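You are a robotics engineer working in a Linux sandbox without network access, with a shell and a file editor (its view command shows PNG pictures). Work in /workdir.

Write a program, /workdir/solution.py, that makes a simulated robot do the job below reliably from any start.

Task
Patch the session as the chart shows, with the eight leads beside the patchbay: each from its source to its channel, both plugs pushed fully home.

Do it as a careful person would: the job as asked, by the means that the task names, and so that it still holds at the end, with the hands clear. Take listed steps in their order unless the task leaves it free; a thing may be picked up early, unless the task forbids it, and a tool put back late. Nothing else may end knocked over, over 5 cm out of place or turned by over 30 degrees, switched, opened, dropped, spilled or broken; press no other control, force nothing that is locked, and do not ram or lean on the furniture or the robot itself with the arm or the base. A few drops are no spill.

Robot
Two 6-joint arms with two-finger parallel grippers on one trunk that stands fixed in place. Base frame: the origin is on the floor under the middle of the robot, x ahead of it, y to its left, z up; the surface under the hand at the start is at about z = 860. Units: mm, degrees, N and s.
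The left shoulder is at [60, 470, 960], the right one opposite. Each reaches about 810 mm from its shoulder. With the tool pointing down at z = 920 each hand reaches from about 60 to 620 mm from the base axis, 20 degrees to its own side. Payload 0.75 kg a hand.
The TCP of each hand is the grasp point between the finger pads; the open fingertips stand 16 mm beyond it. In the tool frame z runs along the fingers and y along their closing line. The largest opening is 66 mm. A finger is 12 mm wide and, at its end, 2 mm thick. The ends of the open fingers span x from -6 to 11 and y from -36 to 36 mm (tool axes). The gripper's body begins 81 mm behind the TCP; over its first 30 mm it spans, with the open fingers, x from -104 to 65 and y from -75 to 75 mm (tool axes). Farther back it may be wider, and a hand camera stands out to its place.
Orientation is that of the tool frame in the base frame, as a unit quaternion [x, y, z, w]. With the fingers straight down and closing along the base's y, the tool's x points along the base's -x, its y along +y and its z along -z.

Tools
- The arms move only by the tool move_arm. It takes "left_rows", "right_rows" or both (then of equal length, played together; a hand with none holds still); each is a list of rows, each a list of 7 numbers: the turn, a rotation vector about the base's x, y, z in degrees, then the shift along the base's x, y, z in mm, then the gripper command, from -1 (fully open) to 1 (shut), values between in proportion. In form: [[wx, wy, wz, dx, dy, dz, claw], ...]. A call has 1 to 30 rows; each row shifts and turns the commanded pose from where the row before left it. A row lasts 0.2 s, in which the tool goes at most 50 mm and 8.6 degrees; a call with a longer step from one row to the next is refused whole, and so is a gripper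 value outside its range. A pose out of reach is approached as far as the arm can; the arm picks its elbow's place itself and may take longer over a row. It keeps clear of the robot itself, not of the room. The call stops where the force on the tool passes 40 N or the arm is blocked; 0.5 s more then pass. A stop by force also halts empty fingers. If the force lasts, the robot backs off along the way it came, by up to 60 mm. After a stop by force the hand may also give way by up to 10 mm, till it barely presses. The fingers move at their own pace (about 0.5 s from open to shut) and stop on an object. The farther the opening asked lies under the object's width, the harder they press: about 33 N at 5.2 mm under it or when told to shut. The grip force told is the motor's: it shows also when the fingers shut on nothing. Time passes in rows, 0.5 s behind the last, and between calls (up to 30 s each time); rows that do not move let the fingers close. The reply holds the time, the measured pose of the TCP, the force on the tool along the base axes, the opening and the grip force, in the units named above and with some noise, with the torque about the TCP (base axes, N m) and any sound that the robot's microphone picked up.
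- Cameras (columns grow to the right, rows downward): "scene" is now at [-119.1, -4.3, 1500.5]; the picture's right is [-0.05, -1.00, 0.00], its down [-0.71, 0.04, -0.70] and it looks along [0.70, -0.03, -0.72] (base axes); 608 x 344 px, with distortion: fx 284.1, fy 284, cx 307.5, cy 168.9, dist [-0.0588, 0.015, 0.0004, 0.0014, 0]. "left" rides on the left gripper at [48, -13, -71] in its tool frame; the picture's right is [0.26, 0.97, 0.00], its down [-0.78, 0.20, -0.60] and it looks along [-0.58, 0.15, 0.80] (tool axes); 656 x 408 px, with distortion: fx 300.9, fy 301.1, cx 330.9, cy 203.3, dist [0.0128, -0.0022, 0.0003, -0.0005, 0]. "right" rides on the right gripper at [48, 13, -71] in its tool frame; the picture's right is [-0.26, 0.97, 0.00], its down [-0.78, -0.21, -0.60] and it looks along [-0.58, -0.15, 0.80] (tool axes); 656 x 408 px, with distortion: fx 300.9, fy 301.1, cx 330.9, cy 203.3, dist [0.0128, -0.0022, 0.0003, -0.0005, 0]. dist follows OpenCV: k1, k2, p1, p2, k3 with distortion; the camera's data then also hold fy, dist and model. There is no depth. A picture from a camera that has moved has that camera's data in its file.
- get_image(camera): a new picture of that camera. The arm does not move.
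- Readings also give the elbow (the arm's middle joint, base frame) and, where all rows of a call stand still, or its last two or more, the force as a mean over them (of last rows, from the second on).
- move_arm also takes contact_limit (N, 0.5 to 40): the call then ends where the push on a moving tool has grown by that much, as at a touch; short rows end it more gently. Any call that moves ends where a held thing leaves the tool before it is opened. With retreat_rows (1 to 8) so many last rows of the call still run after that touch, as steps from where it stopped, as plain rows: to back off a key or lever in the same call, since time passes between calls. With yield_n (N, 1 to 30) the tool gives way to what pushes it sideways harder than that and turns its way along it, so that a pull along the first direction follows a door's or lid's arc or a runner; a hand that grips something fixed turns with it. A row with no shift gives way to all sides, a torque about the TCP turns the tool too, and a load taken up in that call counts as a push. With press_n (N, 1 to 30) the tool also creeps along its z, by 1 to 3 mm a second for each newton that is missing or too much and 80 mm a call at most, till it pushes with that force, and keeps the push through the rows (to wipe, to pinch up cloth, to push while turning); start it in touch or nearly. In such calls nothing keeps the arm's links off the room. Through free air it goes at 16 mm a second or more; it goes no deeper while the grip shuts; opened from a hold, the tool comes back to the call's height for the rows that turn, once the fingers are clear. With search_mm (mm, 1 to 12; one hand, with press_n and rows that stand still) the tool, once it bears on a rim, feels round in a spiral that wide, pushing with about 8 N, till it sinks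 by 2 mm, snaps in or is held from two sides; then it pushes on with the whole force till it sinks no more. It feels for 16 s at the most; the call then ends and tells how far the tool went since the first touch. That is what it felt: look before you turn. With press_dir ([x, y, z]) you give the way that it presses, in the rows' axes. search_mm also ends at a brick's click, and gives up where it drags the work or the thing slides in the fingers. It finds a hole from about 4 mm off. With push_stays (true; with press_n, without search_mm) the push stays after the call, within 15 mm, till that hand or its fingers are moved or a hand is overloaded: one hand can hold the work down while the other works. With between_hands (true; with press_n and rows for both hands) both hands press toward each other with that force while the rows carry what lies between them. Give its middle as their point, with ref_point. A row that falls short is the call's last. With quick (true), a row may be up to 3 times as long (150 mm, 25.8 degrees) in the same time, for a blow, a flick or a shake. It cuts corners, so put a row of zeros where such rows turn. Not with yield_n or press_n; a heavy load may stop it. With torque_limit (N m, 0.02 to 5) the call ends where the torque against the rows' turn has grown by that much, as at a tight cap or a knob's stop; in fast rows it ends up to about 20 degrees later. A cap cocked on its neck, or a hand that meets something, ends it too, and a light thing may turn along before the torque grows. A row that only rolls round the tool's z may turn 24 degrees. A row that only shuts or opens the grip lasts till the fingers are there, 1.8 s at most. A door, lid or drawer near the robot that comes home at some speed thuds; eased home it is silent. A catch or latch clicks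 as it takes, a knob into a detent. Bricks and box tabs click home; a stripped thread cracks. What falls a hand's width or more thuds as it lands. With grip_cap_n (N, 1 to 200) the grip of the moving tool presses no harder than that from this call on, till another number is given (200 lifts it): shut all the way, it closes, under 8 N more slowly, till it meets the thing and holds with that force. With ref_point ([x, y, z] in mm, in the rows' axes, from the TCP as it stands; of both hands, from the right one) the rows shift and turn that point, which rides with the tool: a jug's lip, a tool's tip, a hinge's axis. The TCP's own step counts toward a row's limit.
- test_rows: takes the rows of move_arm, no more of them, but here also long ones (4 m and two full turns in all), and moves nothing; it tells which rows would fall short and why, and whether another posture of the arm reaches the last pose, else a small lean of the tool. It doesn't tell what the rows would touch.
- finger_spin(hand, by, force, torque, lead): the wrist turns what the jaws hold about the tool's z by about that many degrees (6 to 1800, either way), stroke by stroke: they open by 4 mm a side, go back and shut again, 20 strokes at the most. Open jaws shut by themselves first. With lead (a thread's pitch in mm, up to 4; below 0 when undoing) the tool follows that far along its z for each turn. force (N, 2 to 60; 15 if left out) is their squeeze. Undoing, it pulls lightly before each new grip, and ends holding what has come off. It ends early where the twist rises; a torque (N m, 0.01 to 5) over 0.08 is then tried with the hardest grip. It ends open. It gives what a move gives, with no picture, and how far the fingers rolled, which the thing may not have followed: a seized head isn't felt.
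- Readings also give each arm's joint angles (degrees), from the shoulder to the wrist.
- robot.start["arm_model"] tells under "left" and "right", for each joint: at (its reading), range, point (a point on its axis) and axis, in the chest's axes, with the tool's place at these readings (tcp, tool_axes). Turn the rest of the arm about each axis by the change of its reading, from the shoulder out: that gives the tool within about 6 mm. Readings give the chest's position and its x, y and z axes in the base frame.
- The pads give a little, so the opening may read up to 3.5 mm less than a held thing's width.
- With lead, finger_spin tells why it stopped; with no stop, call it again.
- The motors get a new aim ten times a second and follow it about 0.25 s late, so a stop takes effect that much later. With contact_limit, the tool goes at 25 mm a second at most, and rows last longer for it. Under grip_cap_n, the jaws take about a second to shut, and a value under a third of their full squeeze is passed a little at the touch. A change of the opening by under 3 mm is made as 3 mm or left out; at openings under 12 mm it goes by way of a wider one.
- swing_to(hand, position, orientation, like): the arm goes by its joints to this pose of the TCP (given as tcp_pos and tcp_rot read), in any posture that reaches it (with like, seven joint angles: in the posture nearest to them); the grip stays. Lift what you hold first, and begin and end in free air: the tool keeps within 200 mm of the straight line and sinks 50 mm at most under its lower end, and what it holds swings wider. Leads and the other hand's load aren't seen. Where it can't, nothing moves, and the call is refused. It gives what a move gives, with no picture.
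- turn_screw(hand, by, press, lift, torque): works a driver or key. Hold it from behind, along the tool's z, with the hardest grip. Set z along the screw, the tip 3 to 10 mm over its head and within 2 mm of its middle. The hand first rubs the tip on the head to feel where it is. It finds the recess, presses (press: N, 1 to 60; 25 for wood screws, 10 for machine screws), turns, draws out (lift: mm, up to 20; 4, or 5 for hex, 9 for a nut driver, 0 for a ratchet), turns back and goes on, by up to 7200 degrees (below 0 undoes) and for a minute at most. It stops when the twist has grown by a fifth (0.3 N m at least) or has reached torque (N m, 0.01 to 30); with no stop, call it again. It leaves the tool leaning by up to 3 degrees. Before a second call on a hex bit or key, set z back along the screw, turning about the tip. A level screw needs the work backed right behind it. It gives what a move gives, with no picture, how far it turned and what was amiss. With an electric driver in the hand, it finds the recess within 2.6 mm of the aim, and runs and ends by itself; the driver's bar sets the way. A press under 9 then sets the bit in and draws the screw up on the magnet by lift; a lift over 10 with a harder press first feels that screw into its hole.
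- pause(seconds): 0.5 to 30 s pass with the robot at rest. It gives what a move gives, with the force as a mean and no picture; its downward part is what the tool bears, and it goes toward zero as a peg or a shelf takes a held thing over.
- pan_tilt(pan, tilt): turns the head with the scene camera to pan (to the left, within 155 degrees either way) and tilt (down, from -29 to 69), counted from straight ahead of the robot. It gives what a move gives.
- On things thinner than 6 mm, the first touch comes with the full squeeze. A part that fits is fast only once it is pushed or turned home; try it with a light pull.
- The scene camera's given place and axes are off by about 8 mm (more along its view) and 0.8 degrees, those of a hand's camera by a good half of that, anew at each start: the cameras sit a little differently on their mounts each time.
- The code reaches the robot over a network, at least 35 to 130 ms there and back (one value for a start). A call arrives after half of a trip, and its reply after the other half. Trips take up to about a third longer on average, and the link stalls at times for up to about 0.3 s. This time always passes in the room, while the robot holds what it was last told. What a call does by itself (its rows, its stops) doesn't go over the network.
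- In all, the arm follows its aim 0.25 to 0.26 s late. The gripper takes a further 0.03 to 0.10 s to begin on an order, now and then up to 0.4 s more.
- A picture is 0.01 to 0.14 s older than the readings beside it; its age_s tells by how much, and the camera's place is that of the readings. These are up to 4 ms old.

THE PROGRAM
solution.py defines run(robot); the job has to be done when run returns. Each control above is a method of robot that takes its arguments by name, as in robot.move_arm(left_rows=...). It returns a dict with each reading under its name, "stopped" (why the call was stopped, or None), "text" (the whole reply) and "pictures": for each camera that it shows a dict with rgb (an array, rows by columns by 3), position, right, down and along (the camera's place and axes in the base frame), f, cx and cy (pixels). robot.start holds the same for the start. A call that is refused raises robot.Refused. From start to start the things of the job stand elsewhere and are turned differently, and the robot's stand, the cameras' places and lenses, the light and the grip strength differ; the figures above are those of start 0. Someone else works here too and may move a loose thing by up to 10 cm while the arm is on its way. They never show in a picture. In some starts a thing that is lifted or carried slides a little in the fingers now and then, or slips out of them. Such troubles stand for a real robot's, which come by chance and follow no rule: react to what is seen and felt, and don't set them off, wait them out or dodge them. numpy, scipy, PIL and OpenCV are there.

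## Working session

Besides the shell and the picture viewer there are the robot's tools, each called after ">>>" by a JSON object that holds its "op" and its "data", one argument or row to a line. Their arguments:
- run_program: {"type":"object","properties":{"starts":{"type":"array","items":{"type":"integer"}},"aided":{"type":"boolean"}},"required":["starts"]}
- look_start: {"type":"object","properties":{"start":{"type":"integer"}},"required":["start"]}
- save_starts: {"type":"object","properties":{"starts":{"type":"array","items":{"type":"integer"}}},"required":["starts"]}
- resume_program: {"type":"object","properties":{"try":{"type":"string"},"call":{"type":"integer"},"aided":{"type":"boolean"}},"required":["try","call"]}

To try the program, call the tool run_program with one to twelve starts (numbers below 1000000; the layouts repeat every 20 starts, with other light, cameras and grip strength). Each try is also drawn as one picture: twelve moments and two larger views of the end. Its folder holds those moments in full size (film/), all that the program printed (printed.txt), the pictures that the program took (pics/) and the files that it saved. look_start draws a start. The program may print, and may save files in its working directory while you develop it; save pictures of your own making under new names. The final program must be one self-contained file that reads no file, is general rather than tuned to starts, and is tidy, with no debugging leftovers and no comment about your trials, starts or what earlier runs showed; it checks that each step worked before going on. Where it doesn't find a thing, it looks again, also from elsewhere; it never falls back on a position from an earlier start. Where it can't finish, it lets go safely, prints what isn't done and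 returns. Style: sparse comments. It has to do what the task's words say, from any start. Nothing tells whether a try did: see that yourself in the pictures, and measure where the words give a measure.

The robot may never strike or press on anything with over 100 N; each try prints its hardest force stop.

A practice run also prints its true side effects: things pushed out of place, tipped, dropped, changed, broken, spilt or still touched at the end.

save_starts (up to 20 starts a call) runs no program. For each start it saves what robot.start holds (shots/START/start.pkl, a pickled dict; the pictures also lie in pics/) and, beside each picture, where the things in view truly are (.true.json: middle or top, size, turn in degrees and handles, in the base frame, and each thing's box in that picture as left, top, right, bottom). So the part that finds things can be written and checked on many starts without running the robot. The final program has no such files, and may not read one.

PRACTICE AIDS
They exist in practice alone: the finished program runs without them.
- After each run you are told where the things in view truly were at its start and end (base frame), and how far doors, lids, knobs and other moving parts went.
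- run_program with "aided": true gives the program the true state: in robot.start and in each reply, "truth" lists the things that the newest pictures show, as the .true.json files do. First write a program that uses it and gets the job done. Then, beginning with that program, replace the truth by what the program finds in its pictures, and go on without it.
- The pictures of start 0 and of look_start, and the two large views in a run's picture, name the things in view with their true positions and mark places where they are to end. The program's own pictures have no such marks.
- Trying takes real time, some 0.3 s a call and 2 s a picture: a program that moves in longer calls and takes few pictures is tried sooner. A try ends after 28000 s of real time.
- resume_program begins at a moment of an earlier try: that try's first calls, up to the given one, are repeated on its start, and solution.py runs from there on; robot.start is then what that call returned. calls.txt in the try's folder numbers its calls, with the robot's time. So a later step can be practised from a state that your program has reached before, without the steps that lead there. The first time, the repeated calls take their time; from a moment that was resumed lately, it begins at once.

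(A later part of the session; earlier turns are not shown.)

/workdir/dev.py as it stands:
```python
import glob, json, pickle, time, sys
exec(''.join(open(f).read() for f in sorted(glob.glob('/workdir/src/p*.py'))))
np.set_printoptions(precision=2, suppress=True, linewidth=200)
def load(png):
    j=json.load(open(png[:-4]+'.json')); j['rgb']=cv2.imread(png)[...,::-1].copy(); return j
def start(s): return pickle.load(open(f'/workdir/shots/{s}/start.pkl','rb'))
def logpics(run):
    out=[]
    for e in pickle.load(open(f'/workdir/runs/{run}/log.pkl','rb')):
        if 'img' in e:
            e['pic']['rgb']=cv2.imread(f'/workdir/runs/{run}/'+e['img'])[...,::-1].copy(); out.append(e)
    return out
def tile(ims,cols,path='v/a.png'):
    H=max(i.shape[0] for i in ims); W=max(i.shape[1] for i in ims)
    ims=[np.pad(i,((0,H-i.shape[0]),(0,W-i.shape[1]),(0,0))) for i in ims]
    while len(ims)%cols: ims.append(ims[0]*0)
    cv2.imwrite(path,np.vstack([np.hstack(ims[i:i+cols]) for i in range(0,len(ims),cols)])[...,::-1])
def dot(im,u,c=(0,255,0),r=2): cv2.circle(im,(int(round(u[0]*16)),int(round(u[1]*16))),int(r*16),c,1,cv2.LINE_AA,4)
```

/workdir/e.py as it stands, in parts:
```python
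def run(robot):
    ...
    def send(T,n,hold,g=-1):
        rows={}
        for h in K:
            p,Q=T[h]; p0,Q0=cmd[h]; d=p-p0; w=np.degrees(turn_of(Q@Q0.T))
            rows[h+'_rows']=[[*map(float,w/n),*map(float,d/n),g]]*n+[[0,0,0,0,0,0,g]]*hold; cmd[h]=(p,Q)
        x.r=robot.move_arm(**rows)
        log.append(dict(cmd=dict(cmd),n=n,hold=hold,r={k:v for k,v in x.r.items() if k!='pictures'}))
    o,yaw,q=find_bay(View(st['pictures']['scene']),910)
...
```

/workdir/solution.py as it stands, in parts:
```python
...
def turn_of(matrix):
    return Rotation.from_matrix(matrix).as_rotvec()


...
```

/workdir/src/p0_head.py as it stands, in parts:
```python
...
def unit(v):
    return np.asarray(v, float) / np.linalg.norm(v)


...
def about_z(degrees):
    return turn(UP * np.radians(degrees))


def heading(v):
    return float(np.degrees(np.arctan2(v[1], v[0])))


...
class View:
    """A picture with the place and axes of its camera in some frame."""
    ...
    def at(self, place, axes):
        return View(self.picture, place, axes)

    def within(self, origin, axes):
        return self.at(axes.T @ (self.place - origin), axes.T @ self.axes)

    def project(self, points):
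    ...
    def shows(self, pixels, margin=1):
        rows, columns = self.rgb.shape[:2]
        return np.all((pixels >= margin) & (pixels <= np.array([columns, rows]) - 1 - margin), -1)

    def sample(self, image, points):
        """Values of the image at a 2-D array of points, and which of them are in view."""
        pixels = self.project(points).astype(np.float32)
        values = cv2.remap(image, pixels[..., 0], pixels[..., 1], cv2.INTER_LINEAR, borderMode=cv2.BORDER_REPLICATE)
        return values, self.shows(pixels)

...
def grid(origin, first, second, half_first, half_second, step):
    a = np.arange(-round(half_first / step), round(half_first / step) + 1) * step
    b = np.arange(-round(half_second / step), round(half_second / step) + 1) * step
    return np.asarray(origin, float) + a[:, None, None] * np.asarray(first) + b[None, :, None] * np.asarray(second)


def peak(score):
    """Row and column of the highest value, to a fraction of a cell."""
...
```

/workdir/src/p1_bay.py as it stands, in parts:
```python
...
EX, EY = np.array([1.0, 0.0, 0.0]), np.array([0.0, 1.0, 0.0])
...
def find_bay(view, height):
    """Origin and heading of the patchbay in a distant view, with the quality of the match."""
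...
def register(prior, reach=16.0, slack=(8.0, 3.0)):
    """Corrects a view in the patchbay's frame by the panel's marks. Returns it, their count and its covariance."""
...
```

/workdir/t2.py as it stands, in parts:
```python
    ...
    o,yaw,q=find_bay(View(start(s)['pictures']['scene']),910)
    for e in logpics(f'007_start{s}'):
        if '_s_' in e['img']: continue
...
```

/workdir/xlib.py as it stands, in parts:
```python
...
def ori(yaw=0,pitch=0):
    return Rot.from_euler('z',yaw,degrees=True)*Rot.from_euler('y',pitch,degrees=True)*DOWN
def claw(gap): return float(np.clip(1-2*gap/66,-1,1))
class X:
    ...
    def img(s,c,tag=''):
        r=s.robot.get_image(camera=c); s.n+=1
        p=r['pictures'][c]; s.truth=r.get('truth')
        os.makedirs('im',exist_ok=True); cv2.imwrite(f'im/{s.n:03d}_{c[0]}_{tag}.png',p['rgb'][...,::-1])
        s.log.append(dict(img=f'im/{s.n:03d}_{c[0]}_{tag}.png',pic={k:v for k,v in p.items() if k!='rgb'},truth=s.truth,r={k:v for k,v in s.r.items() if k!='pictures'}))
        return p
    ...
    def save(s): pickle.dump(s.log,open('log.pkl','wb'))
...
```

View /workdir/v/a.png

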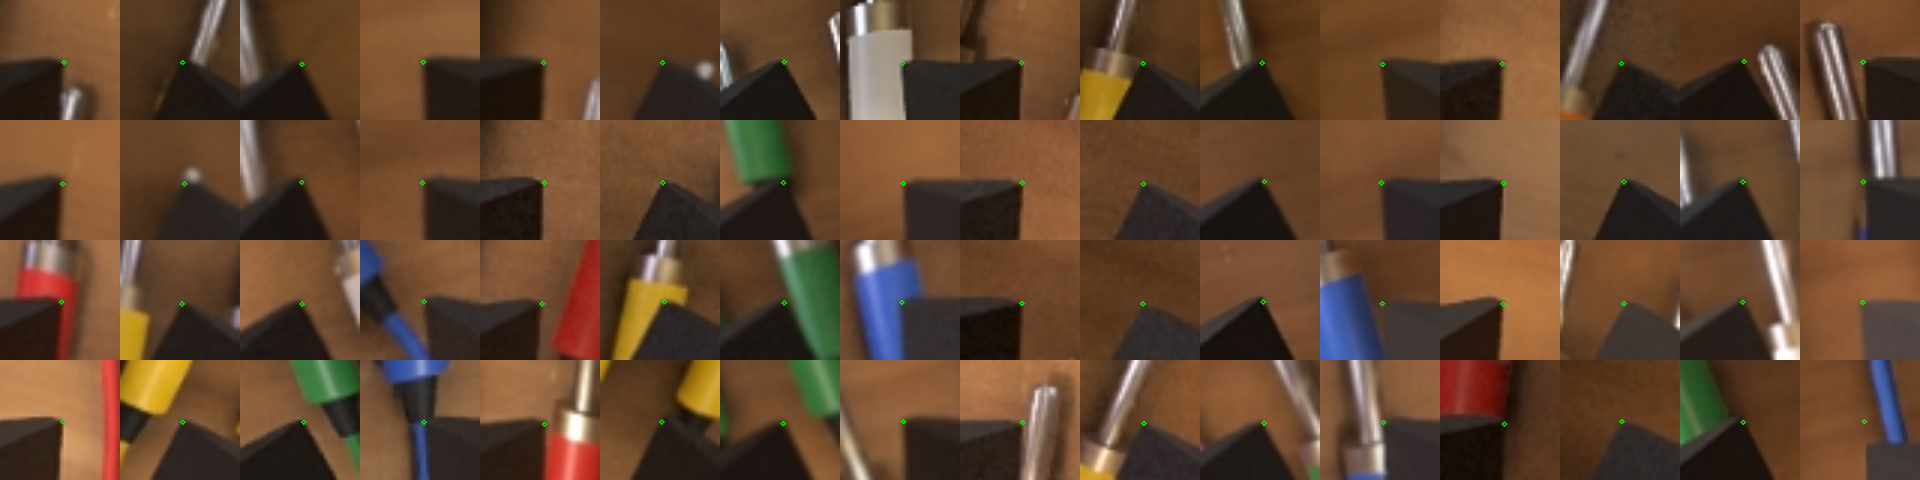

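```bash
cd /workdir; cat > src/p3_see.py <<'EOF'


def mount_shift(views, gap):
    """How far the camera truly sits from its given place, from views of the open fingers in the tool's frame."""
    view, pixels = views[0], []
    image = np.log(np.max([v.rgb.max(2) for v in views], 0).astype(np.float32) + 20)
    corners = np.array([[11.0, -gap / 2, 16.0], [11.0, gap / 2, 16.0]])
    cells = np.stack(np.meshgrid(np.arange(-18, 19), np.arange(-18, 19)), -1)
    for corner, side in zip(corners, (-1, 1)):
        at, *rays = view.project(corner + np.array([[0, 0, 0], [-11, 0, 0], [19, side * 16, -61]]))
        wedge = np.ones(cells.shape[:2], np.float32)
        for edge, other in (rays, rays[::-1]):
            normal = unit([at[1] - edge[1], edge[0] - at[0]])
            wedge *= np.clip(0.5 + cells @ normal * np.sign(normal @ (other - at)) / 2, 0, 1)
        u, v = np.round(at).astype(int)
        place, match = peak(cv2.matchTemplate(image[v - 78:v + 79, u - 78:u + 79], -wedge, cv2.TM_CCOEFF_NORMED))
        if match < 0.75:
            return None
        pixels.append(np.array([u, v]) + place[::-1] - 60)
    fit = least_squares(lambda shift: (view.project(corners - shift) - pixels).ravel(), np.zeros(3))
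    return fit.x if np.linalg.norm(fit.fun) < 6 and np.linalg.norm(fit.x) < 25 else None


# Log ratios red/green and blue/green of each lead's colour, less those of white under the room's light.
WHITE = np.array([0.1, -0.1], np.float32)
TINTS = {"red": (1.0, -0.12), "orange": (0.59, -0.88), "yellow": (0.16, -1.15), "green": (-0.62, -0.47),
         "blue": (-0.35, 0.58), "purple": (0.41, 0.7), "pink": (0.52, 0.16), "white": (0.0, 0.0)}
# A plug, measured from the middle of its coloured body toward its tip.
TIP, COLLAR, BODY, BOOT = 49.5, 19.5, 13.5, -22.5
SHAFT_RADIUS, COLLAR_RADIUS, RADIUS, BOOT_RADII = 3.2, 6.7, 7.0, (4.4, 2.8)


def log_colours(view):
    return np.log(cv2.GaussianBlur(view.rgb, (0, 0), 0.7).astype(np.float32) + 8)


def likeness(view, colour):
    """How much each pixel looks like this lead, from 0 to 1."""
    logs, tint = log_colours(view), np.array(TINTS[colour], np.float32)
    chroma = logs[..., [0, 2]] - logs[..., [1]] - WHITE
    if colour == "white":
        return np.exp(-(chroma ** 2).sum(2) / 0.06) * np.clip((logs.mean(2) - 4.2) / 0.5, 0, 1)
    strength = np.clip(chroma @ tint / (tint @ tint), 0.85, 1.2 if colour == "pink" else 1.8)
    miss = ((chroma - strength[..., None] * tint) ** 2).sum(2)
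    return np.exp(-miss / (0.075 * strength ** 2)) * np.clip((logs.max(2) - 3.4) / 0.5, 0, 1)


def on_plug(eye, middle, axis, spots):
    """Points for one or many plugs, from spots given along the axis, across the sight and toward the eye."""
    side = np.cross(axis, middle - eye)
    side /= np.linalg.norm(side, axis=-1, keepdims=True)
    return middle[..., None, :] + np.asarray(spots, float) @ np.stack([axis, side, np.cross(axis, side)], -2)


def plug_scores(view, like, middles, axes):
    """How well a plug of the colour fits each of these poses, up to 1."""
    def mean(image, alongs, acrosses, radius):
        spots = [(s, a, np.sqrt(max(radius ** 2 - a * a, 0))) for s in alongs for a in acrosses]
        values, seen = view.sample(image, on_plug(view.place, middles, axes, spots))
        return (values * seen).mean(1)

    light = log_colours(view).max(2)
    length = np.linspace(-11.5, 11.5, 6)
    body = mean(like, length, (-4.5, 0, 4.5), RADIUS)
    beside = mean(like, length, (-9.5, 9.5), 0)
    ends = mean(like, (16.5,), (-3, 3), COLLAR_RADIUS) + mean(like, (-19,), (-1, 1), 3.5) + mean(like, (28, 36), (0,), 3)
    boot = mean(light, (-18, -20.5), (0,), 3.5)
    darker = np.minimum(mean(light, length, (0,), RADIUS), mean(light, (16.5,), (-4, -2, 0, 2, 4), COLLAR_RADIUS)) - boot
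    return body * (0.6 + 0.4 * np.clip(darker / 0.7, -1, 1)) - 0.5 * beside - 0.2 * ends


def plug_edges(from_behind, held):
    """Spots on a plug's outline and rings, and for each the way across its edge."""
    def sides(alongs, radii):
        return [((s, k * r, 0), (0, k, 0)) for s, r in zip(alongs, np.broadcast_to(radii, len(alongs))) for k in (-1, 1)]

    def ring(along, radius, count):
        return [((along, radius * np.sin(a), radius * np.cos(a)), (1, 0, 0)) for a in np.linspace(-0.8, 0.8, count)]

    edges = sides(np.linspace(COLLAR + 7, TIP - 4, 9), SHAFT_RADIUS) + sides((15, 16.5, 18), COLLAR_RADIUS)
    edges += sides(np.linspace(-12, 12, 0 if held else 9), RADIUS)
    edges += sides((-17, -19, -21), np.interp((17, 19, 21), (BODY, -BOOT), BOOT_RADII))
    edges += ring(BODY, RADIUS, 7) + ring(COLLAR, COLLAR_RADIUS, 5) + ring(TIP, 1.5, 3) + ring(BOOT, BOOT_RADII[1], 3)
    edges += ring(-BODY, BOOT_RADII[0] if from_behind else RADIUS, 5)
    return (np.array(part, float) for part in zip(*edges))


def fit_plug(view, middle, axis, bounds, held=False):
    """Middle and axis of a plug fitted to the picture's edges, and the share of edges found."""
    logs = log_colours(view)
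    spots, across = plug_edges(unit(middle - view.place) @ axis > 0.15, held)
    scale = view.focal[0] / np.linalg.norm(middle - view.place)

    def outline(x, offset=0.0):
        return view.project(on_plug(view.place, x[:3], unit(x[3:]), spots + across * offset))

    x = np.r_[middle, axis * 40]
    for span in (2.5, 1.6, 1.0, 0.7):
        pixels = outline(x)
        normals = outline(x, 1.0) - pixels
        normals /= np.linalg.norm(normals, axis=1, keepdims=True)
        reach = max(span * scale, 1.5)
        steps = np.arange(-round(4 * reach) - 3, round(4 * reach) + 4) / 4
        lines = (pixels[:, None] + normals[:, None] * steps[:, None]).astype(np.float32)
        values = cv2.remap(logs, lines[..., 0], lines[..., 1], cv2.INTER_CUBIC, borderMode=cv2.BORDER_REPLICATE)
        change = values[:, 6:] - values[:, :-6]
        slope = np.linalg.norm(change - 0.4 * change.mean(2, keepdims=True), axis=2)
        best = np.argmax(slope * np.exp(-(steps[3:-3] / reach) ** 2), 1)
        weight = np.clip(slope[np.arange(len(best)), best] / 0.15, 0, 1) ** 2 * view.shows(pixels, 3)
        found = pixels + normals * steps[3:-3][best, None]

        def errors(x):
            miss = ((outline(x) - found) * normals).sum(1) / 0.6
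            miss = np.sign(miss) * np.sqrt(weight * 2 * np.log1p(miss ** 2 / 2))
            return np.r_[miss, np.linalg.norm(x[3:]) - 40, bounds(x[:3], unit(x[3:]))]

        x = least_squares(errors, x, max_nfev=12).x
    near = np.abs(((outline(x) - found) * normals).sum(1)) < max(0.35 * scale, 0.8)
    return x[:3], unit(x[3:]), float((weight * near).mean())


def lying_plugs(view, colour, around, half, floor):
    """Plugs of the colour that lie about a point on a level at height `floor`: middle, axis and quality, best first."""
    like, plugs = likeness(view, colour), []
    points = grid([around[0], around[1], floor + RADIUS], EX, EY, half, half, 1.5)
    flat, seen = view.sample(like, points)
    solid = cv2.GaussianBlur(cv2.erode(flat * seen, np.ones((5, 5))), (0, 0), 3)
    spots = np.argwhere((solid == cv2.dilate(solid, np.ones((9, 9)))) & (solid > 0.15))
    yaws = np.radians(np.arange(0, 360, 9))
    for i, j in sorted(spots, key=lambda spot: -solid[tuple(spot)])[:24]:
        middles = np.repeat(grid(points[i, j], EX, EY, 6, 6, 1.5).reshape(-1, 3), len(yaws), 0)
        axes = np.resize(np.c_[np.cos(yaws), np.sin(yaws), 0 * yaws], middles.shape)
        scores = plug_scores(view, like, middles, axes)
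        best = np.argmax(scores)
        if scores[best] < 0.3 or any(np.linalg.norm(middles[best] - other[0]) < 10 for other in plugs):
            continue
        middle, axis, edges = fit_plug(view, middles[best], axes[best],
                                       lambda m, a: [(m[2] - floor - RADIUS) / 5, a[2] / 0.05])
        plugs.append((middle, axis, plug_scores(view, like, middle[None], axis[None])[0], edges))
    return sorted(plugs, key=lambda plug: -plug[2] * plug[3])
EOF
cat >> dev.py <<'EOF'
def draw_plug(im,v,m,a,k=1,c=(0,255,0),off=(0,0)):
    spots,_=plug_edges(unit(m-v.place)@a>0.15,False)
    for u in v.project(on_plug(v.place,m,a,spots)): dot(im,(u-off+.5)*k-.5,c,0.7)
EOF
cat > t4.py <<'EOF'
from dev import *
R=[]; t0=time.time(); n=0
for s in (1,3,4,6,7,8,9,14,16,17,18,19):
    o,yaw,q=find_bay(View(start(s)['pictures']['scene']),910)
    for e in logpics(f'007_start{s}'):
        if '_s_' in e['img']: continue
        v=View(e['pic']); side=1 if '_l_' in e['img'] else -1
        for c in (['red','orange','yellow','purple'] if side>0 else ['blue','white','green','pink']):
            n+=1
            for m,a,sc,ed in lying_plugs(v,c,[o[0]+30,o[1]+side*360],220,859):
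                A=about_z(heading(a)); im=v.sample(v.rgb,grid(m+a*10,-a,A[:,1],48,14,0.8))[0]
                R.append((c,sc,ed,m[2],im))
print((time.time()-t0)/n,len(R))
R.sort(key=lambda r:-r[1]*r[2])
ims=[]
for c,sc,ed,z,im in R[-200:]:
    im=np.pad(im,((0,34),(0,1),(0,0))); 
    for k,t in enumerate(('%.2f'%sc,'%.2f'%ed,c[:4])): cv2.putText(im,t,(1,130+11*k),0,0.38,(255,255,0),1)
    ims.append(im)
tile(ims,50); print(np.percentile([r[3] for r in R],[1,10,50,90,99]))
EOF
python t4.py
```

```text
0.20274830195638868 569
[856.46 861.27 868.11 875.73 883.9 ]
```

View /workdir/v/a.png

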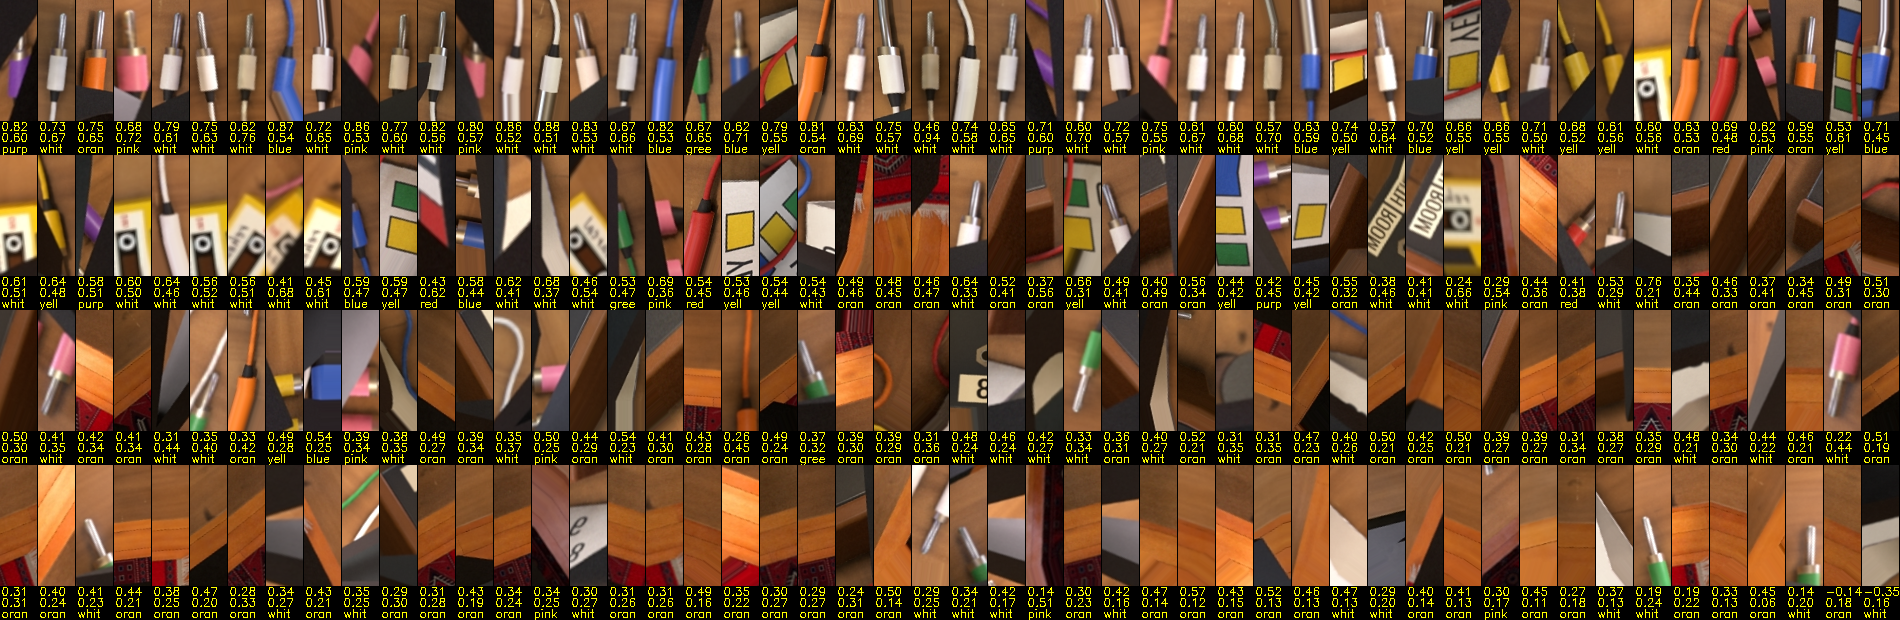

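```bash
cd /workdir; cat > t4.py <<'EOF'
from dev import *
ims=[];acc={}
for run in ('004_start0','004_start20','009_start0','009_start1','009_start3','009_start8'):
    for e in logpics(run):
        if not any(k in e['img'] for k in ('pre','down','_t.','_g.')): continue
        v=View(e['pic']); side=1 if '_l_' in e['img'] else -1
        for c in (['red','orange','yellow','purple'] if side>0 else ['blue','white','green','pink']):
            for m,a,sc,ed in lying_plugs(v,c,v.place,150,859):
                if sc*ed<.55 and not (c=='white' and sc*ed>.42): continue
                d=np.linalg.norm(m-v.place); look=unit(m-v.place)@a
                if abs(look)>.3: continue
                s=np.cross(a,m-v.place); s=unit(s)
                im=v.sample(v.rgb,grid(m+a*10,-a,s,45,12,0.125))[0]
                acc.setdefault(c,[]).append(im)
                if d<135: ims.append(im); print(c,round(d),round(look,2),round(sc,2),round(ed,2),m)
out=[np.mean(acc[c],0).astype(np.uint8) for c in acc]; print({c:len(acc[c]) for c in acc})
for im in out+ims:
    for s,r in ((TIP,1.5),(COLLAR,COLLAR_RADIUS),(BODY,RADIUS),(-BODY,RADIUS),(-BODY,BOOT_RADII[0]),(BOOT,BOOT_RADII[1]),(35,SHAFT_RADIUS)):
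        for k in (-1,1): dot(im,(96+k*r*8,(55-s)*8),(0,255,255),1)
tile(out+ims[:8],8)
EOF
python t4.py
```

```text
yellow 110 0.18 0.88 0.74 [362.87 423.38 870.39]
yellow 94 0.18 0.7 0.81 [362.48 424.74 869.78]
yellow 112 0.17 0.88 0.83 [360.82 419.66 867.14]
yellow 96 0.19 0.8 0.79 [361.1  421.37 866.89]
{'yellow': 17, 'blue': 8, 'green': 27, 'pink': 19, 'red': 5, 'orange': 10, 'purple': 9, 'white': 11}
```

View /workdir/v/a.png

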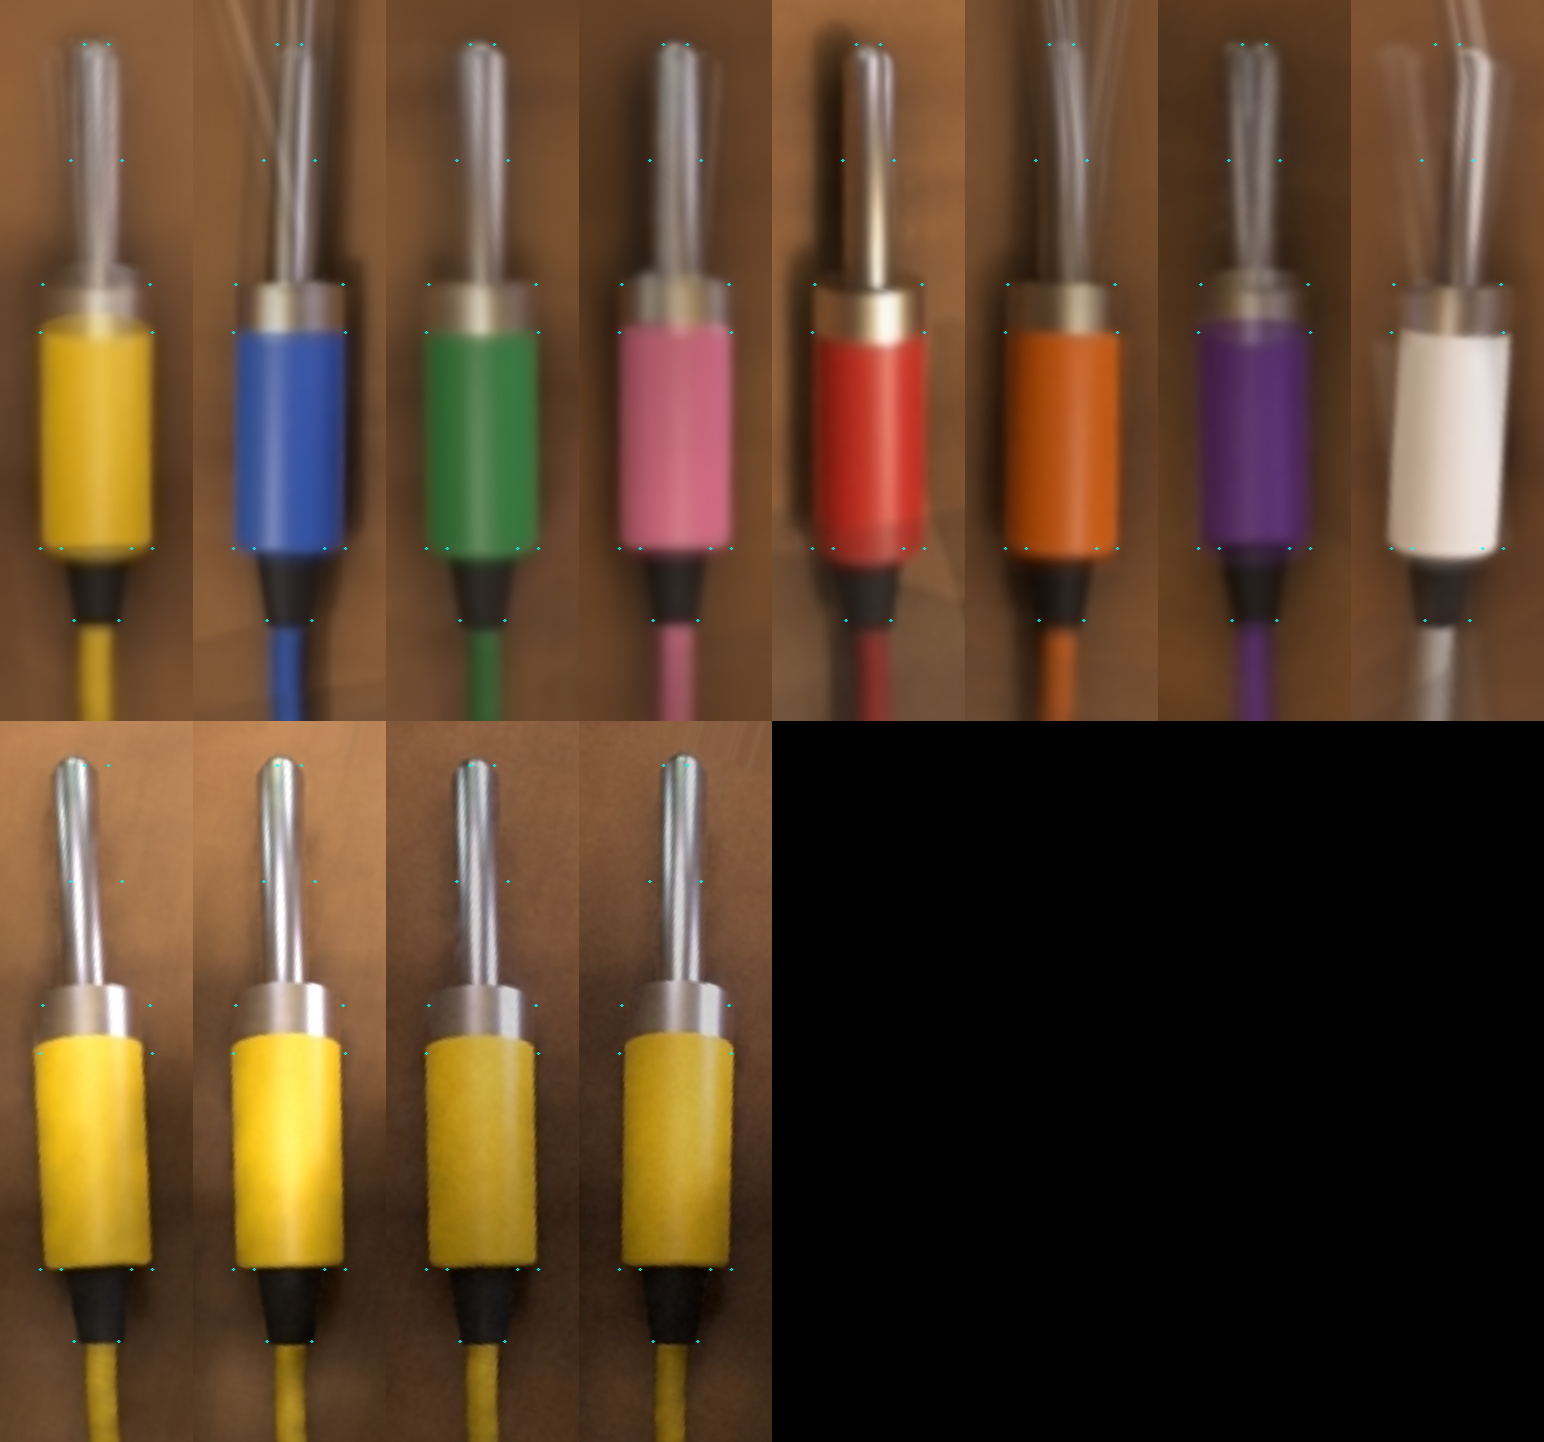

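```bash
cd /workdir; cat > t4.py <<'EOF'
from dev import *
ims=[]
for s in (1,3,4,6,7,8,9,14,16,17,18,19):
    e=logpics(f'007_start{s}')[0]; v=View(e['pic'])
    o,yaw,q=find_bay(v,910); v=v.within(o,about_z(yaw))
    r=register(v,10,(8,1.0)); 
    if r: v=r[0]
    im=v.sample(v.rgb,grid([60,0,-50],-EX,-EY,260,420,1.4))[0]
    P=lambda x,y:((420-y)/1.4,(320-x)/1.4)
    for x in (-150,-100,-70,0,70,100,150):
        for y in (-250,-200,-175,175,200,250): dot(im,P(x,y),(0,255,255),1)
    cv2.putText(im,'%d %d %d %d'%(s,o[0],o[1],yaw),(5,360),0,.6,(0,255,0),1); ims.append(im)
tile(ims,3)
EOF
python t4.py
```

```text
(no output)
```

View /workdir/v/a.png

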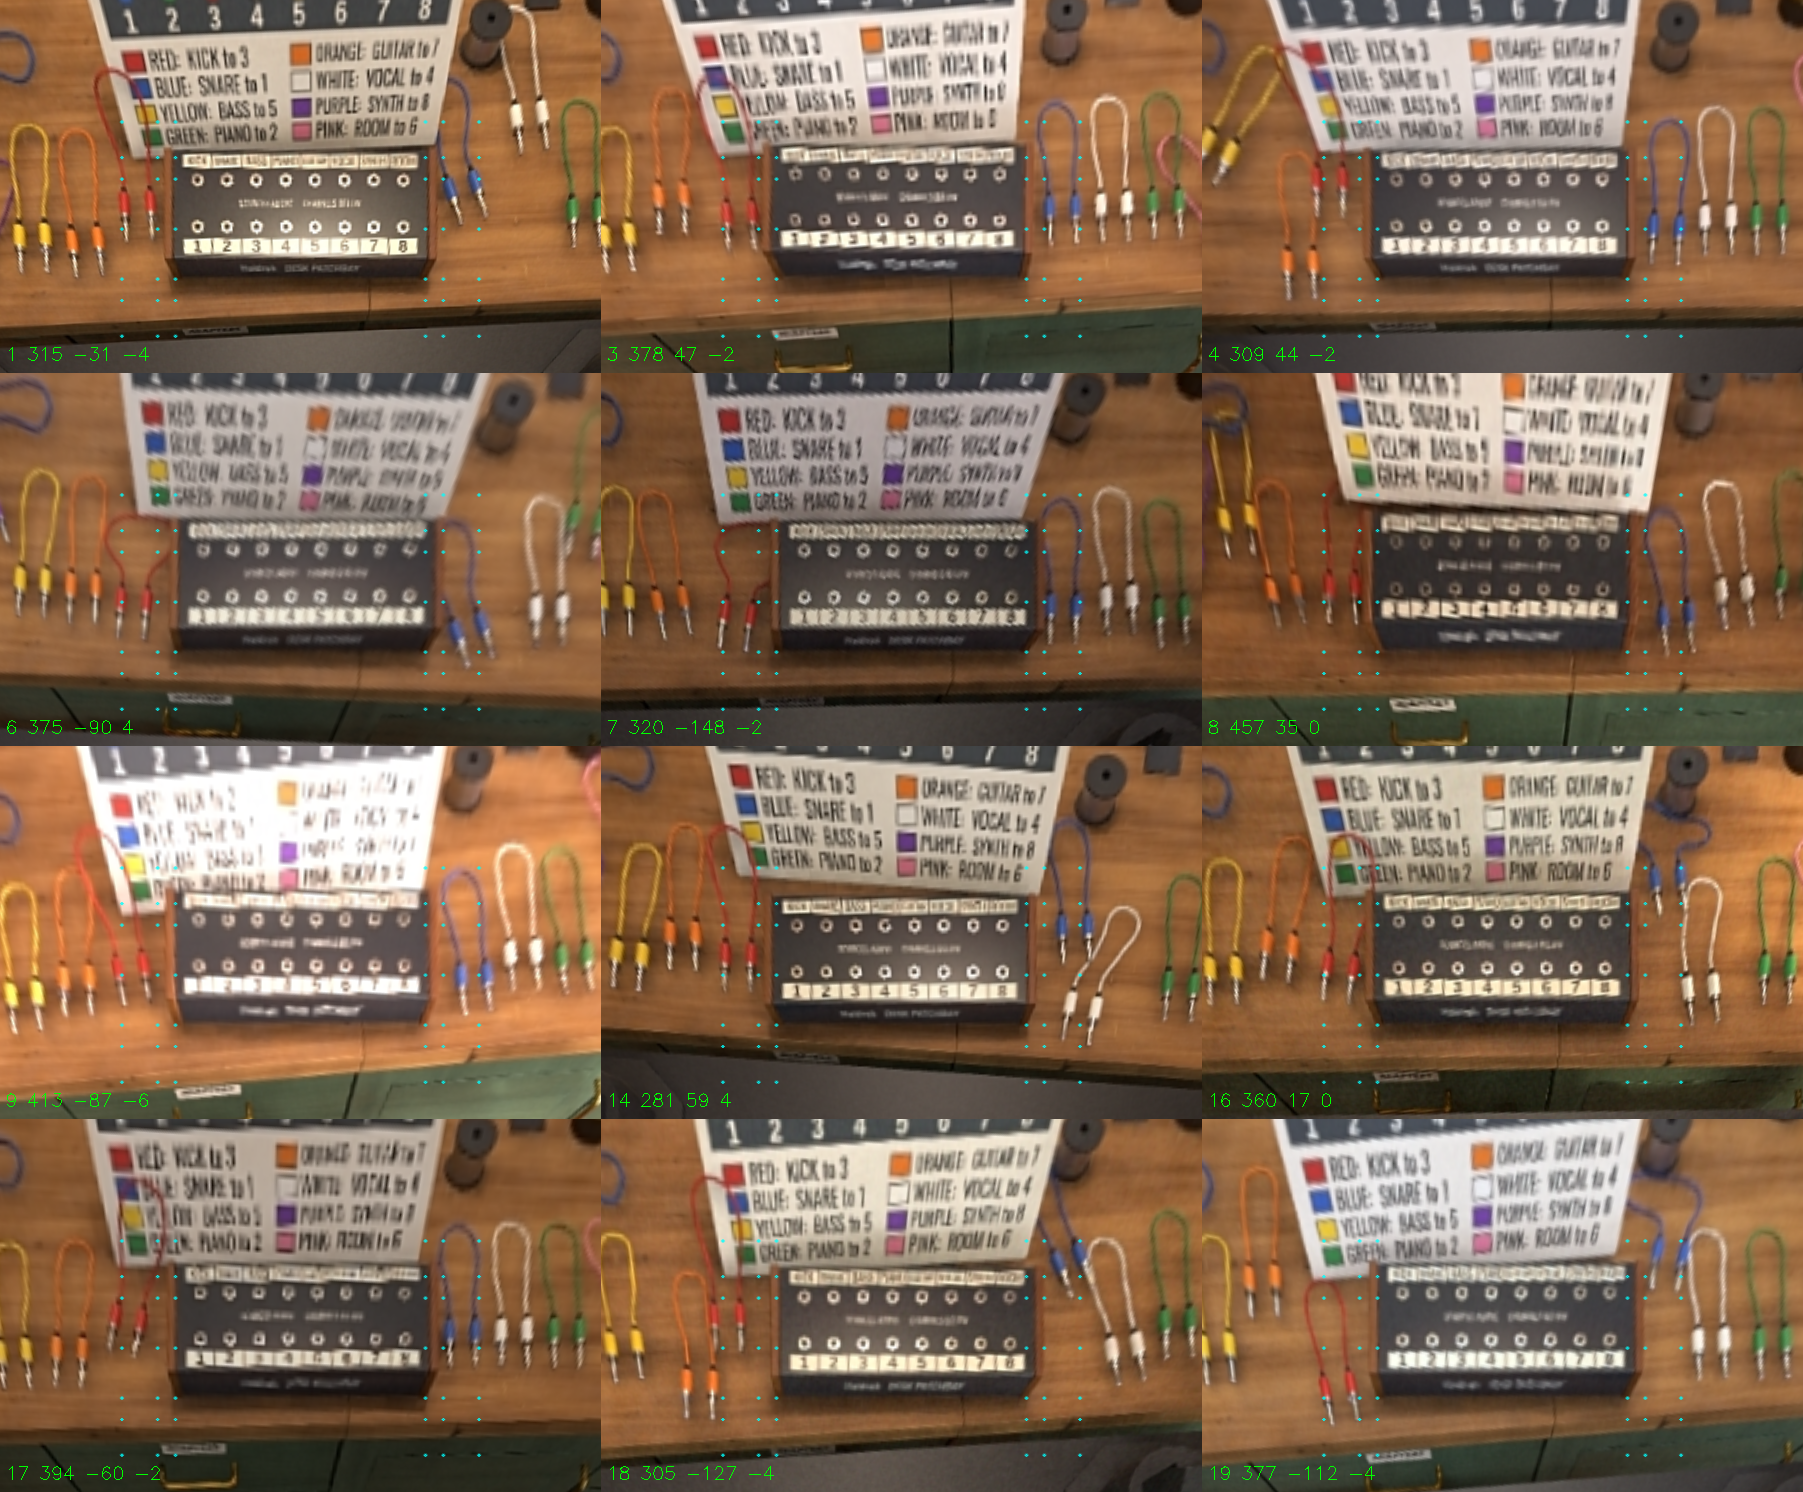

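```bash
cd /workdir; cat > e.py <<'EOF'
def run(robot):
    x=X(robot); L='left'; R='right'; st=robot.start
    cmd={h:(np.array(st[h+'_tcp_pos']),Rot.from_quat(st[h+'_tcp_rot']).as_matrix()) for h in (L,R)}
    def send(T,g=-1):
        rows={}; D={}
        for h in cmd:
            p,Q=T[h]; p0,Q0=cmd[h]; D[h]=np.r_[np.degrees(turn_of(Q@Q0.T)),p-p0]; cmd[h]=(p,Q)
        n=int(max(max(np.linalg.norm(d[:3])/8,np.linalg.norm(d[3:])/40) for d in D.values()))+1
        x.r=robot.move_arm(**{h+'_rows':[[*map(float,D[h]/n),g]]*n+[[0,0,0,0,0,0,g]] for h in D})
    o,yaw,q=find_bay(View(st['pictures']['scene']),910)
    try:
        for (dx,dy,dz,yw,pt) in ((-60,150,170,-20,0),(-30,130,100,-50,-28),(30,130,80,-20,-28),(0,150,120,-10,15),(0,150,120,30,10),(0,190,100,80,0),(0,160,140,80,15),(0,160,140,10,0),(0,150,120,-70,0),(-20,150,120,-100,10),(-30,130,100,-50,-28)):
            send({h:(o+[dx,s*dy,dz],ori(s*yw,pt).as_matrix()) for h,s in ((L,1),(R,-1))}); x.img(L,'p'); x.img(R,'p')
        look=(np.array([250,-130,1150.]),ori(90,-50).as_matrix())
        for yw in (0,45,90):
            send({L:(np.array([250,140,1080.]),ori(yw,0).as_matrix()),R:(np.array([250,-60,1130.]),ori(-90,50).as_matrix())} if 0 else {L:(np.array([250,140,1080.]),ori(yw,0).as_matrix()),R:(np.array([250,-90,1050.]),ori(90,-65).as_matrix())},claw(28)); x.img(R,'shape')
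    finally: x.save()
EOF
cat src/p*.py xlib.py e.py > solution.py
```

```text
(no output)
```

>>> {"op": "run_program", "data": {
  "starts": [0,1,17,12],
  "aided": true
}}

```text
start 0: the program ran to its end; ended at 31 s after 39 calls; force stops 0; side effects: none; picture: runs/010_start0/film.png
truly, at the start (base frame, mm): red patch lead middle [408.0, 325.0, 863.0]; red patch plug middle [302.0, 308.0, 866.0], turned 110.0 degrees; red patch plug middle [313.0, 274.0, 866.0], turned 109.0 degrees; blue patch lead middle [445.0, -180.0, 863.0]; blue patch plug middle [339.0, -163.0, 866.0], turned 91.0 degrees; blue patch plug middle [340.0, -199.0, 866.0], turned 91.0 degrees; yellow patch lead middle [457.0, 444.0, 863.0]; yellow patch plug middle [351.0, 462.0, 866.0], turned 90.0 degrees; yellow patch plug middle [351.0, 426.0, 866.0], turned 90.0 degrees; green patch lead middle [457.0, -324.0, 863.0]; green patch plug middle [351.0, -306.0, 866.0], turned 90.0 degrees; green patch plug middle [351.0, -342.0, 866.0], turned 90.0 degrees; orange patch lead middle [457.0, 372.0, 865.0]; orange patch plug middle [351.0, 390.0, 866.0], turned 90.0 degrees; orange patch plug middle [351.0, 354.0, 866.0], turned 90.0 degrees; white patch lead middle [455.0, -253.0, 863.0]
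truly, at the end (base frame, mm): red patch lead middle [408.0, 325.0, 863.0]; red patch plug middle [302.0, 308.0, 866.0], turned 110.0 degrees; red patch plug middle [313.0, 274.0, 866.0], turned 109.0 degrees; blue patch lead middle [445.0, -180.0, 863.0]; blue patch plug middle [339.0, -163.0, 866.0], turned 91.0 degrees; blue patch plug middle [340.0, -199.0, 866.0], turned 91.0 degrees; yellow patch lead middle [457.0, 444.0, 863.0]; yellow patch plug middle [351.0, 462.0, 866.0], turned 90.0 degrees; yellow patch plug middle [351.0, 426.0, 866.0], turned 90.0 degrees; green patch lead middle [457.0, -324.0, 863.0]; green patch plug middle [351.0, -306.0, 866.0], turned 90.0 degrees; green patch plug middle [351.0, -342.0, 866.0], turned 90.0 degrees; orange patch lead middle [457.0, 372.0, 865.0]; orange patch plug middle [351.0, 390.0, 866.0], turned 90.0 degrees; orange patch plug middle [351.0, 354.0, 866.0], turned 90.0 degrees; white patch lead middle [455.0, -253.0, 863.0]

start 1: the program ran to its end; ended at 32 s after 39 calls; force stops 0; side effects: none; picture: runs/010_start1/film.png
truly, at the start (base frame, mm): red patch lead middle [429.0, 197.0, 898.0]; red patch plug middle [338.0, 214.0, 866.0], turned 90.0 degrees; red patch plug middle [339.0, 178.0, 866.0], turned 90.0 degrees; blue patch lead middle [447.0, -245.0, 863.0]; blue patch plug middle [338.0, -242.0, 866.0], turned 105.0 degrees; blue patch plug middle [347.0, -277.0, 866.0], turned 105.0 degrees; yellow patch lead middle [407.0, 343.0, 864.0]; yellow patch plug middle [301.0, 362.0, 866.0], turned 89.0 degrees; yellow patch plug middle [301.0, 326.0, 866.0], turned 90.0 degrees; green patch lead middle [407.0, -424.0, 863.0]; green patch plug middle [301.0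, -406.0, 866.0], turned 90.0 degrees; green patch plug middle [301.0, -442.0, 866.0], turned 90.0 degrees; orange patch lead middle [398.0, 276.0, 863.0]; orange patch plug middle [290.0, 288.0, 866.0], turned 93.0 degrees; orange patch plug middle [292.0, 252.0, 866.0], turned 93.0 degrees; white patch lead middle [541.0, -343.0, 863.0]
truly, at the end (base frame, mm): red patch lead middle [429.0, 197.0, 898.0]; red patch plug middle [338.0, 214.0, 866.0], turned 90.0 degrees; red patch plug middle [339.0, 178.0, 866.0], turned 90.0 degrees; blue patch lead middle [447.0, -245.0, 863.0]; blue patch plug middle [338.0, -242.0, 866.0], turned 105.0 degrees; blue patch plug middle [347.0, -277.0, 866.0], turned 105.0 degrees; yellow patch lead middle [407.0, 343.0, 864.0]; yellow patch plug middle [301.0, 362.0, 866.0], turned 89.0 degrees; yellow patch plug middle [301.0, 326.0, 866.0], turned 90.0 degrees; green patch lead middle [407.0, -424.0, 863.0]; green patch plug middle [301.0, -406.0, 866.0], turned 90.0 degrees; green patch plug middle [301.0, -442.0, 866.0], turned 90.0 degrees; orange patch lead middle [398.0, 276.0, 863.0]; orange patch plug middle [290.0, 288.0, 866.0], turned 93.0 degrees; orange patch plug middle [292.0, 252.0, 866.0], turned 93.0 degrees; white patch lead middle [541.0, -343.0, 863.0]

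start 17: the program ran to its end; ended at 32 s after 39 calls; force stops 0; side effects: none; picture: runs/010_start17/film.png
truly, at the start (base frame, mm): red patch lead middle [518.0, 161.0, 893.0]; red patch plug middle [431.0, 206.0, 866.0], turned 77.0 degrees; red patch plug middle [423.0, 171.0, 866.0], turned 77.0 degrees; blue patch lead middle [507.0, -280.0, 863.0]; blue patch plug middle [401.0, -262.0, 866.0], turned 90.0 degrees; blue patch plug middle [401.0, -298.0, 866.0], turned 90.0 degrees; yellow patch lead middle [490.0, 350.0, 863.0]; yellow patch plug middle [382.0, 362.0, 866.0], turned 93.0 degrees; yellow patch plug middle [384.0, 326.0, 866.0], turned 93.0 degrees; green patch lead middle [506.0, -423.0, 863.0]; green patch plug middle [400.0, -408.0, 866.0], turned 91.0 degrees; green patch plug middle [400.0, -444.0, 866.0], turned 90.0 degrees; orange patch lead middle [491.0, 261.0, 863.0]; orange patch plug middle [386.0, 286.0, 866.0], turned 86.0 degrees; orange patch plug middle [384.0, 250.0, 866.0], turned 86.0 degrees; white patch lead middle [507.0, -352.0, 863.0]
truly, at the end (base frame, mm): red patch lead middle [518.0, 161.0, 893.0]; red patch plug middle [423.0, 171.0, 866.0], turned 77.0 degrees; blue patch lead middle [507.0, -280.0, 863.0]; blue patch plug middle [401.0, -298.0, 866.0], turned 90.0 degrees; yellow patch lead middle [490.0, 350.0, 863.0]; yellow patch plug middle [382.0, 362.0, 866.0], turned 93.0 degrees; yellow patch plug middle [384.0, 326.0, 866.0], turned 93.0 degrees; green patch lead middle [506.0, -423.0, 863.0]; green patch plug middle [400.0, -408.0, 866.0], turned 91.0 degrees; green patch plug middle [400.0, -444.0, 866.0], turned 90.0 degrees; orange patch lead middle [491.0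, 261.0, 863.0]; orange patch plug middle [386.0, 286.0, 866.0], turned 86.0 degrees; orange patch plug middle [384.0, 250.0, 866.0], turned 86.0 degrees; white patch lead middle [507.0, -352.0, 863.0]; white patch plug middle [401.0, -334.0, 866.0], turned 90.0 degrees; white patch plug middle [401.0, -370.0, 866.0], turned 90.0 degrees

start 12: the program ran to its end; ended at 34 s after 39 calls; force stops 0; side effects: none; picture: runs/010_start12/film.png
truly, at the start (base frame, mm): red patch lead middle [407.0, 199.0, 863.0]; red patch plug middle [301.0, 218.0, 866.0], turned 90.0 degrees; red patch plug middle [301.0, 182.0, 866.0], turned 90.0 degrees; blue patch lead middle [379.0, -263.0, 863.0]; blue patch plug middle [273.0, -245.0, 866.0], turned 90.0 degrees; blue patch plug middle [273.0, -281.0, 866.0], turned 90.0 degrees; yellow patch lead middle [396.0, 339.0, 863.0]; yellow patch plug middle [291.0, 363.0, 866.0], turned 81.0 degrees; yellow patch plug middle [289.0, 327.0, 866.0], turned 89.0 degrees; green patch lead middle [407.0, -424.0, 863.0]; green patch plug middle [301.0, -406.0, 866.0], turned 90.0 degrees; green patch plug middle [301.0, -442.0, 866.0], turned 90.0 degrees; orange patch lead middle [407.0, 272.0, 863.0]; orange patch plug middle [301.0, 290.0, 866.0], turned 90.0 degrees; orange patch plug middle [301.0, 254.0, 866.0], turned 90.0 degrees; white patch lead middle [453.0, -350.0, 863.0]
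truly, at the end (base frame, mm): red patch lead middle [407.0, 199.0, 863.0]; red patch plug middle [301.0, 218.0, 866.0], turned 90.0 degrees; red patch plug middle [301.0, 182.0, 866.0], turned 90.0 degrees; blue patch lead middle [379.0, -263.0, 863.0]; blue patch plug middle [273.0, -245.0, 866.0], turned 90.0 degrees; blue patch plug middle [273.0, -281.0, 866.0], turned 90.0 degrees; yellow patch lead middle [396.0, 339.0, 863.0]; yellow patch plug middle [291.0, 363.0, 866.0], turned 81.0 degrees; yellow patch plug middle [289.0, 327.0, 866.0], turned 89.0 degrees; green patch lead middle [407.0, -424.0, 863.0]; green patch plug middle [301.0, -406.0, 866.0], turned 90.0 degrees; green patch plug middle [301.0, -442.0, 866.0], turned 90.0 degrees; orange patch lead middle [407.0, 272.0, 863.0]; orange patch plug middle [301.0, 290.0, 866.0], turned 90.0 degrees; orange patch plug middle [301.0, 254.0, 866.0], turned 90.0 degrees; white patch lead middle [453.0, -350.0, 863.0]
```

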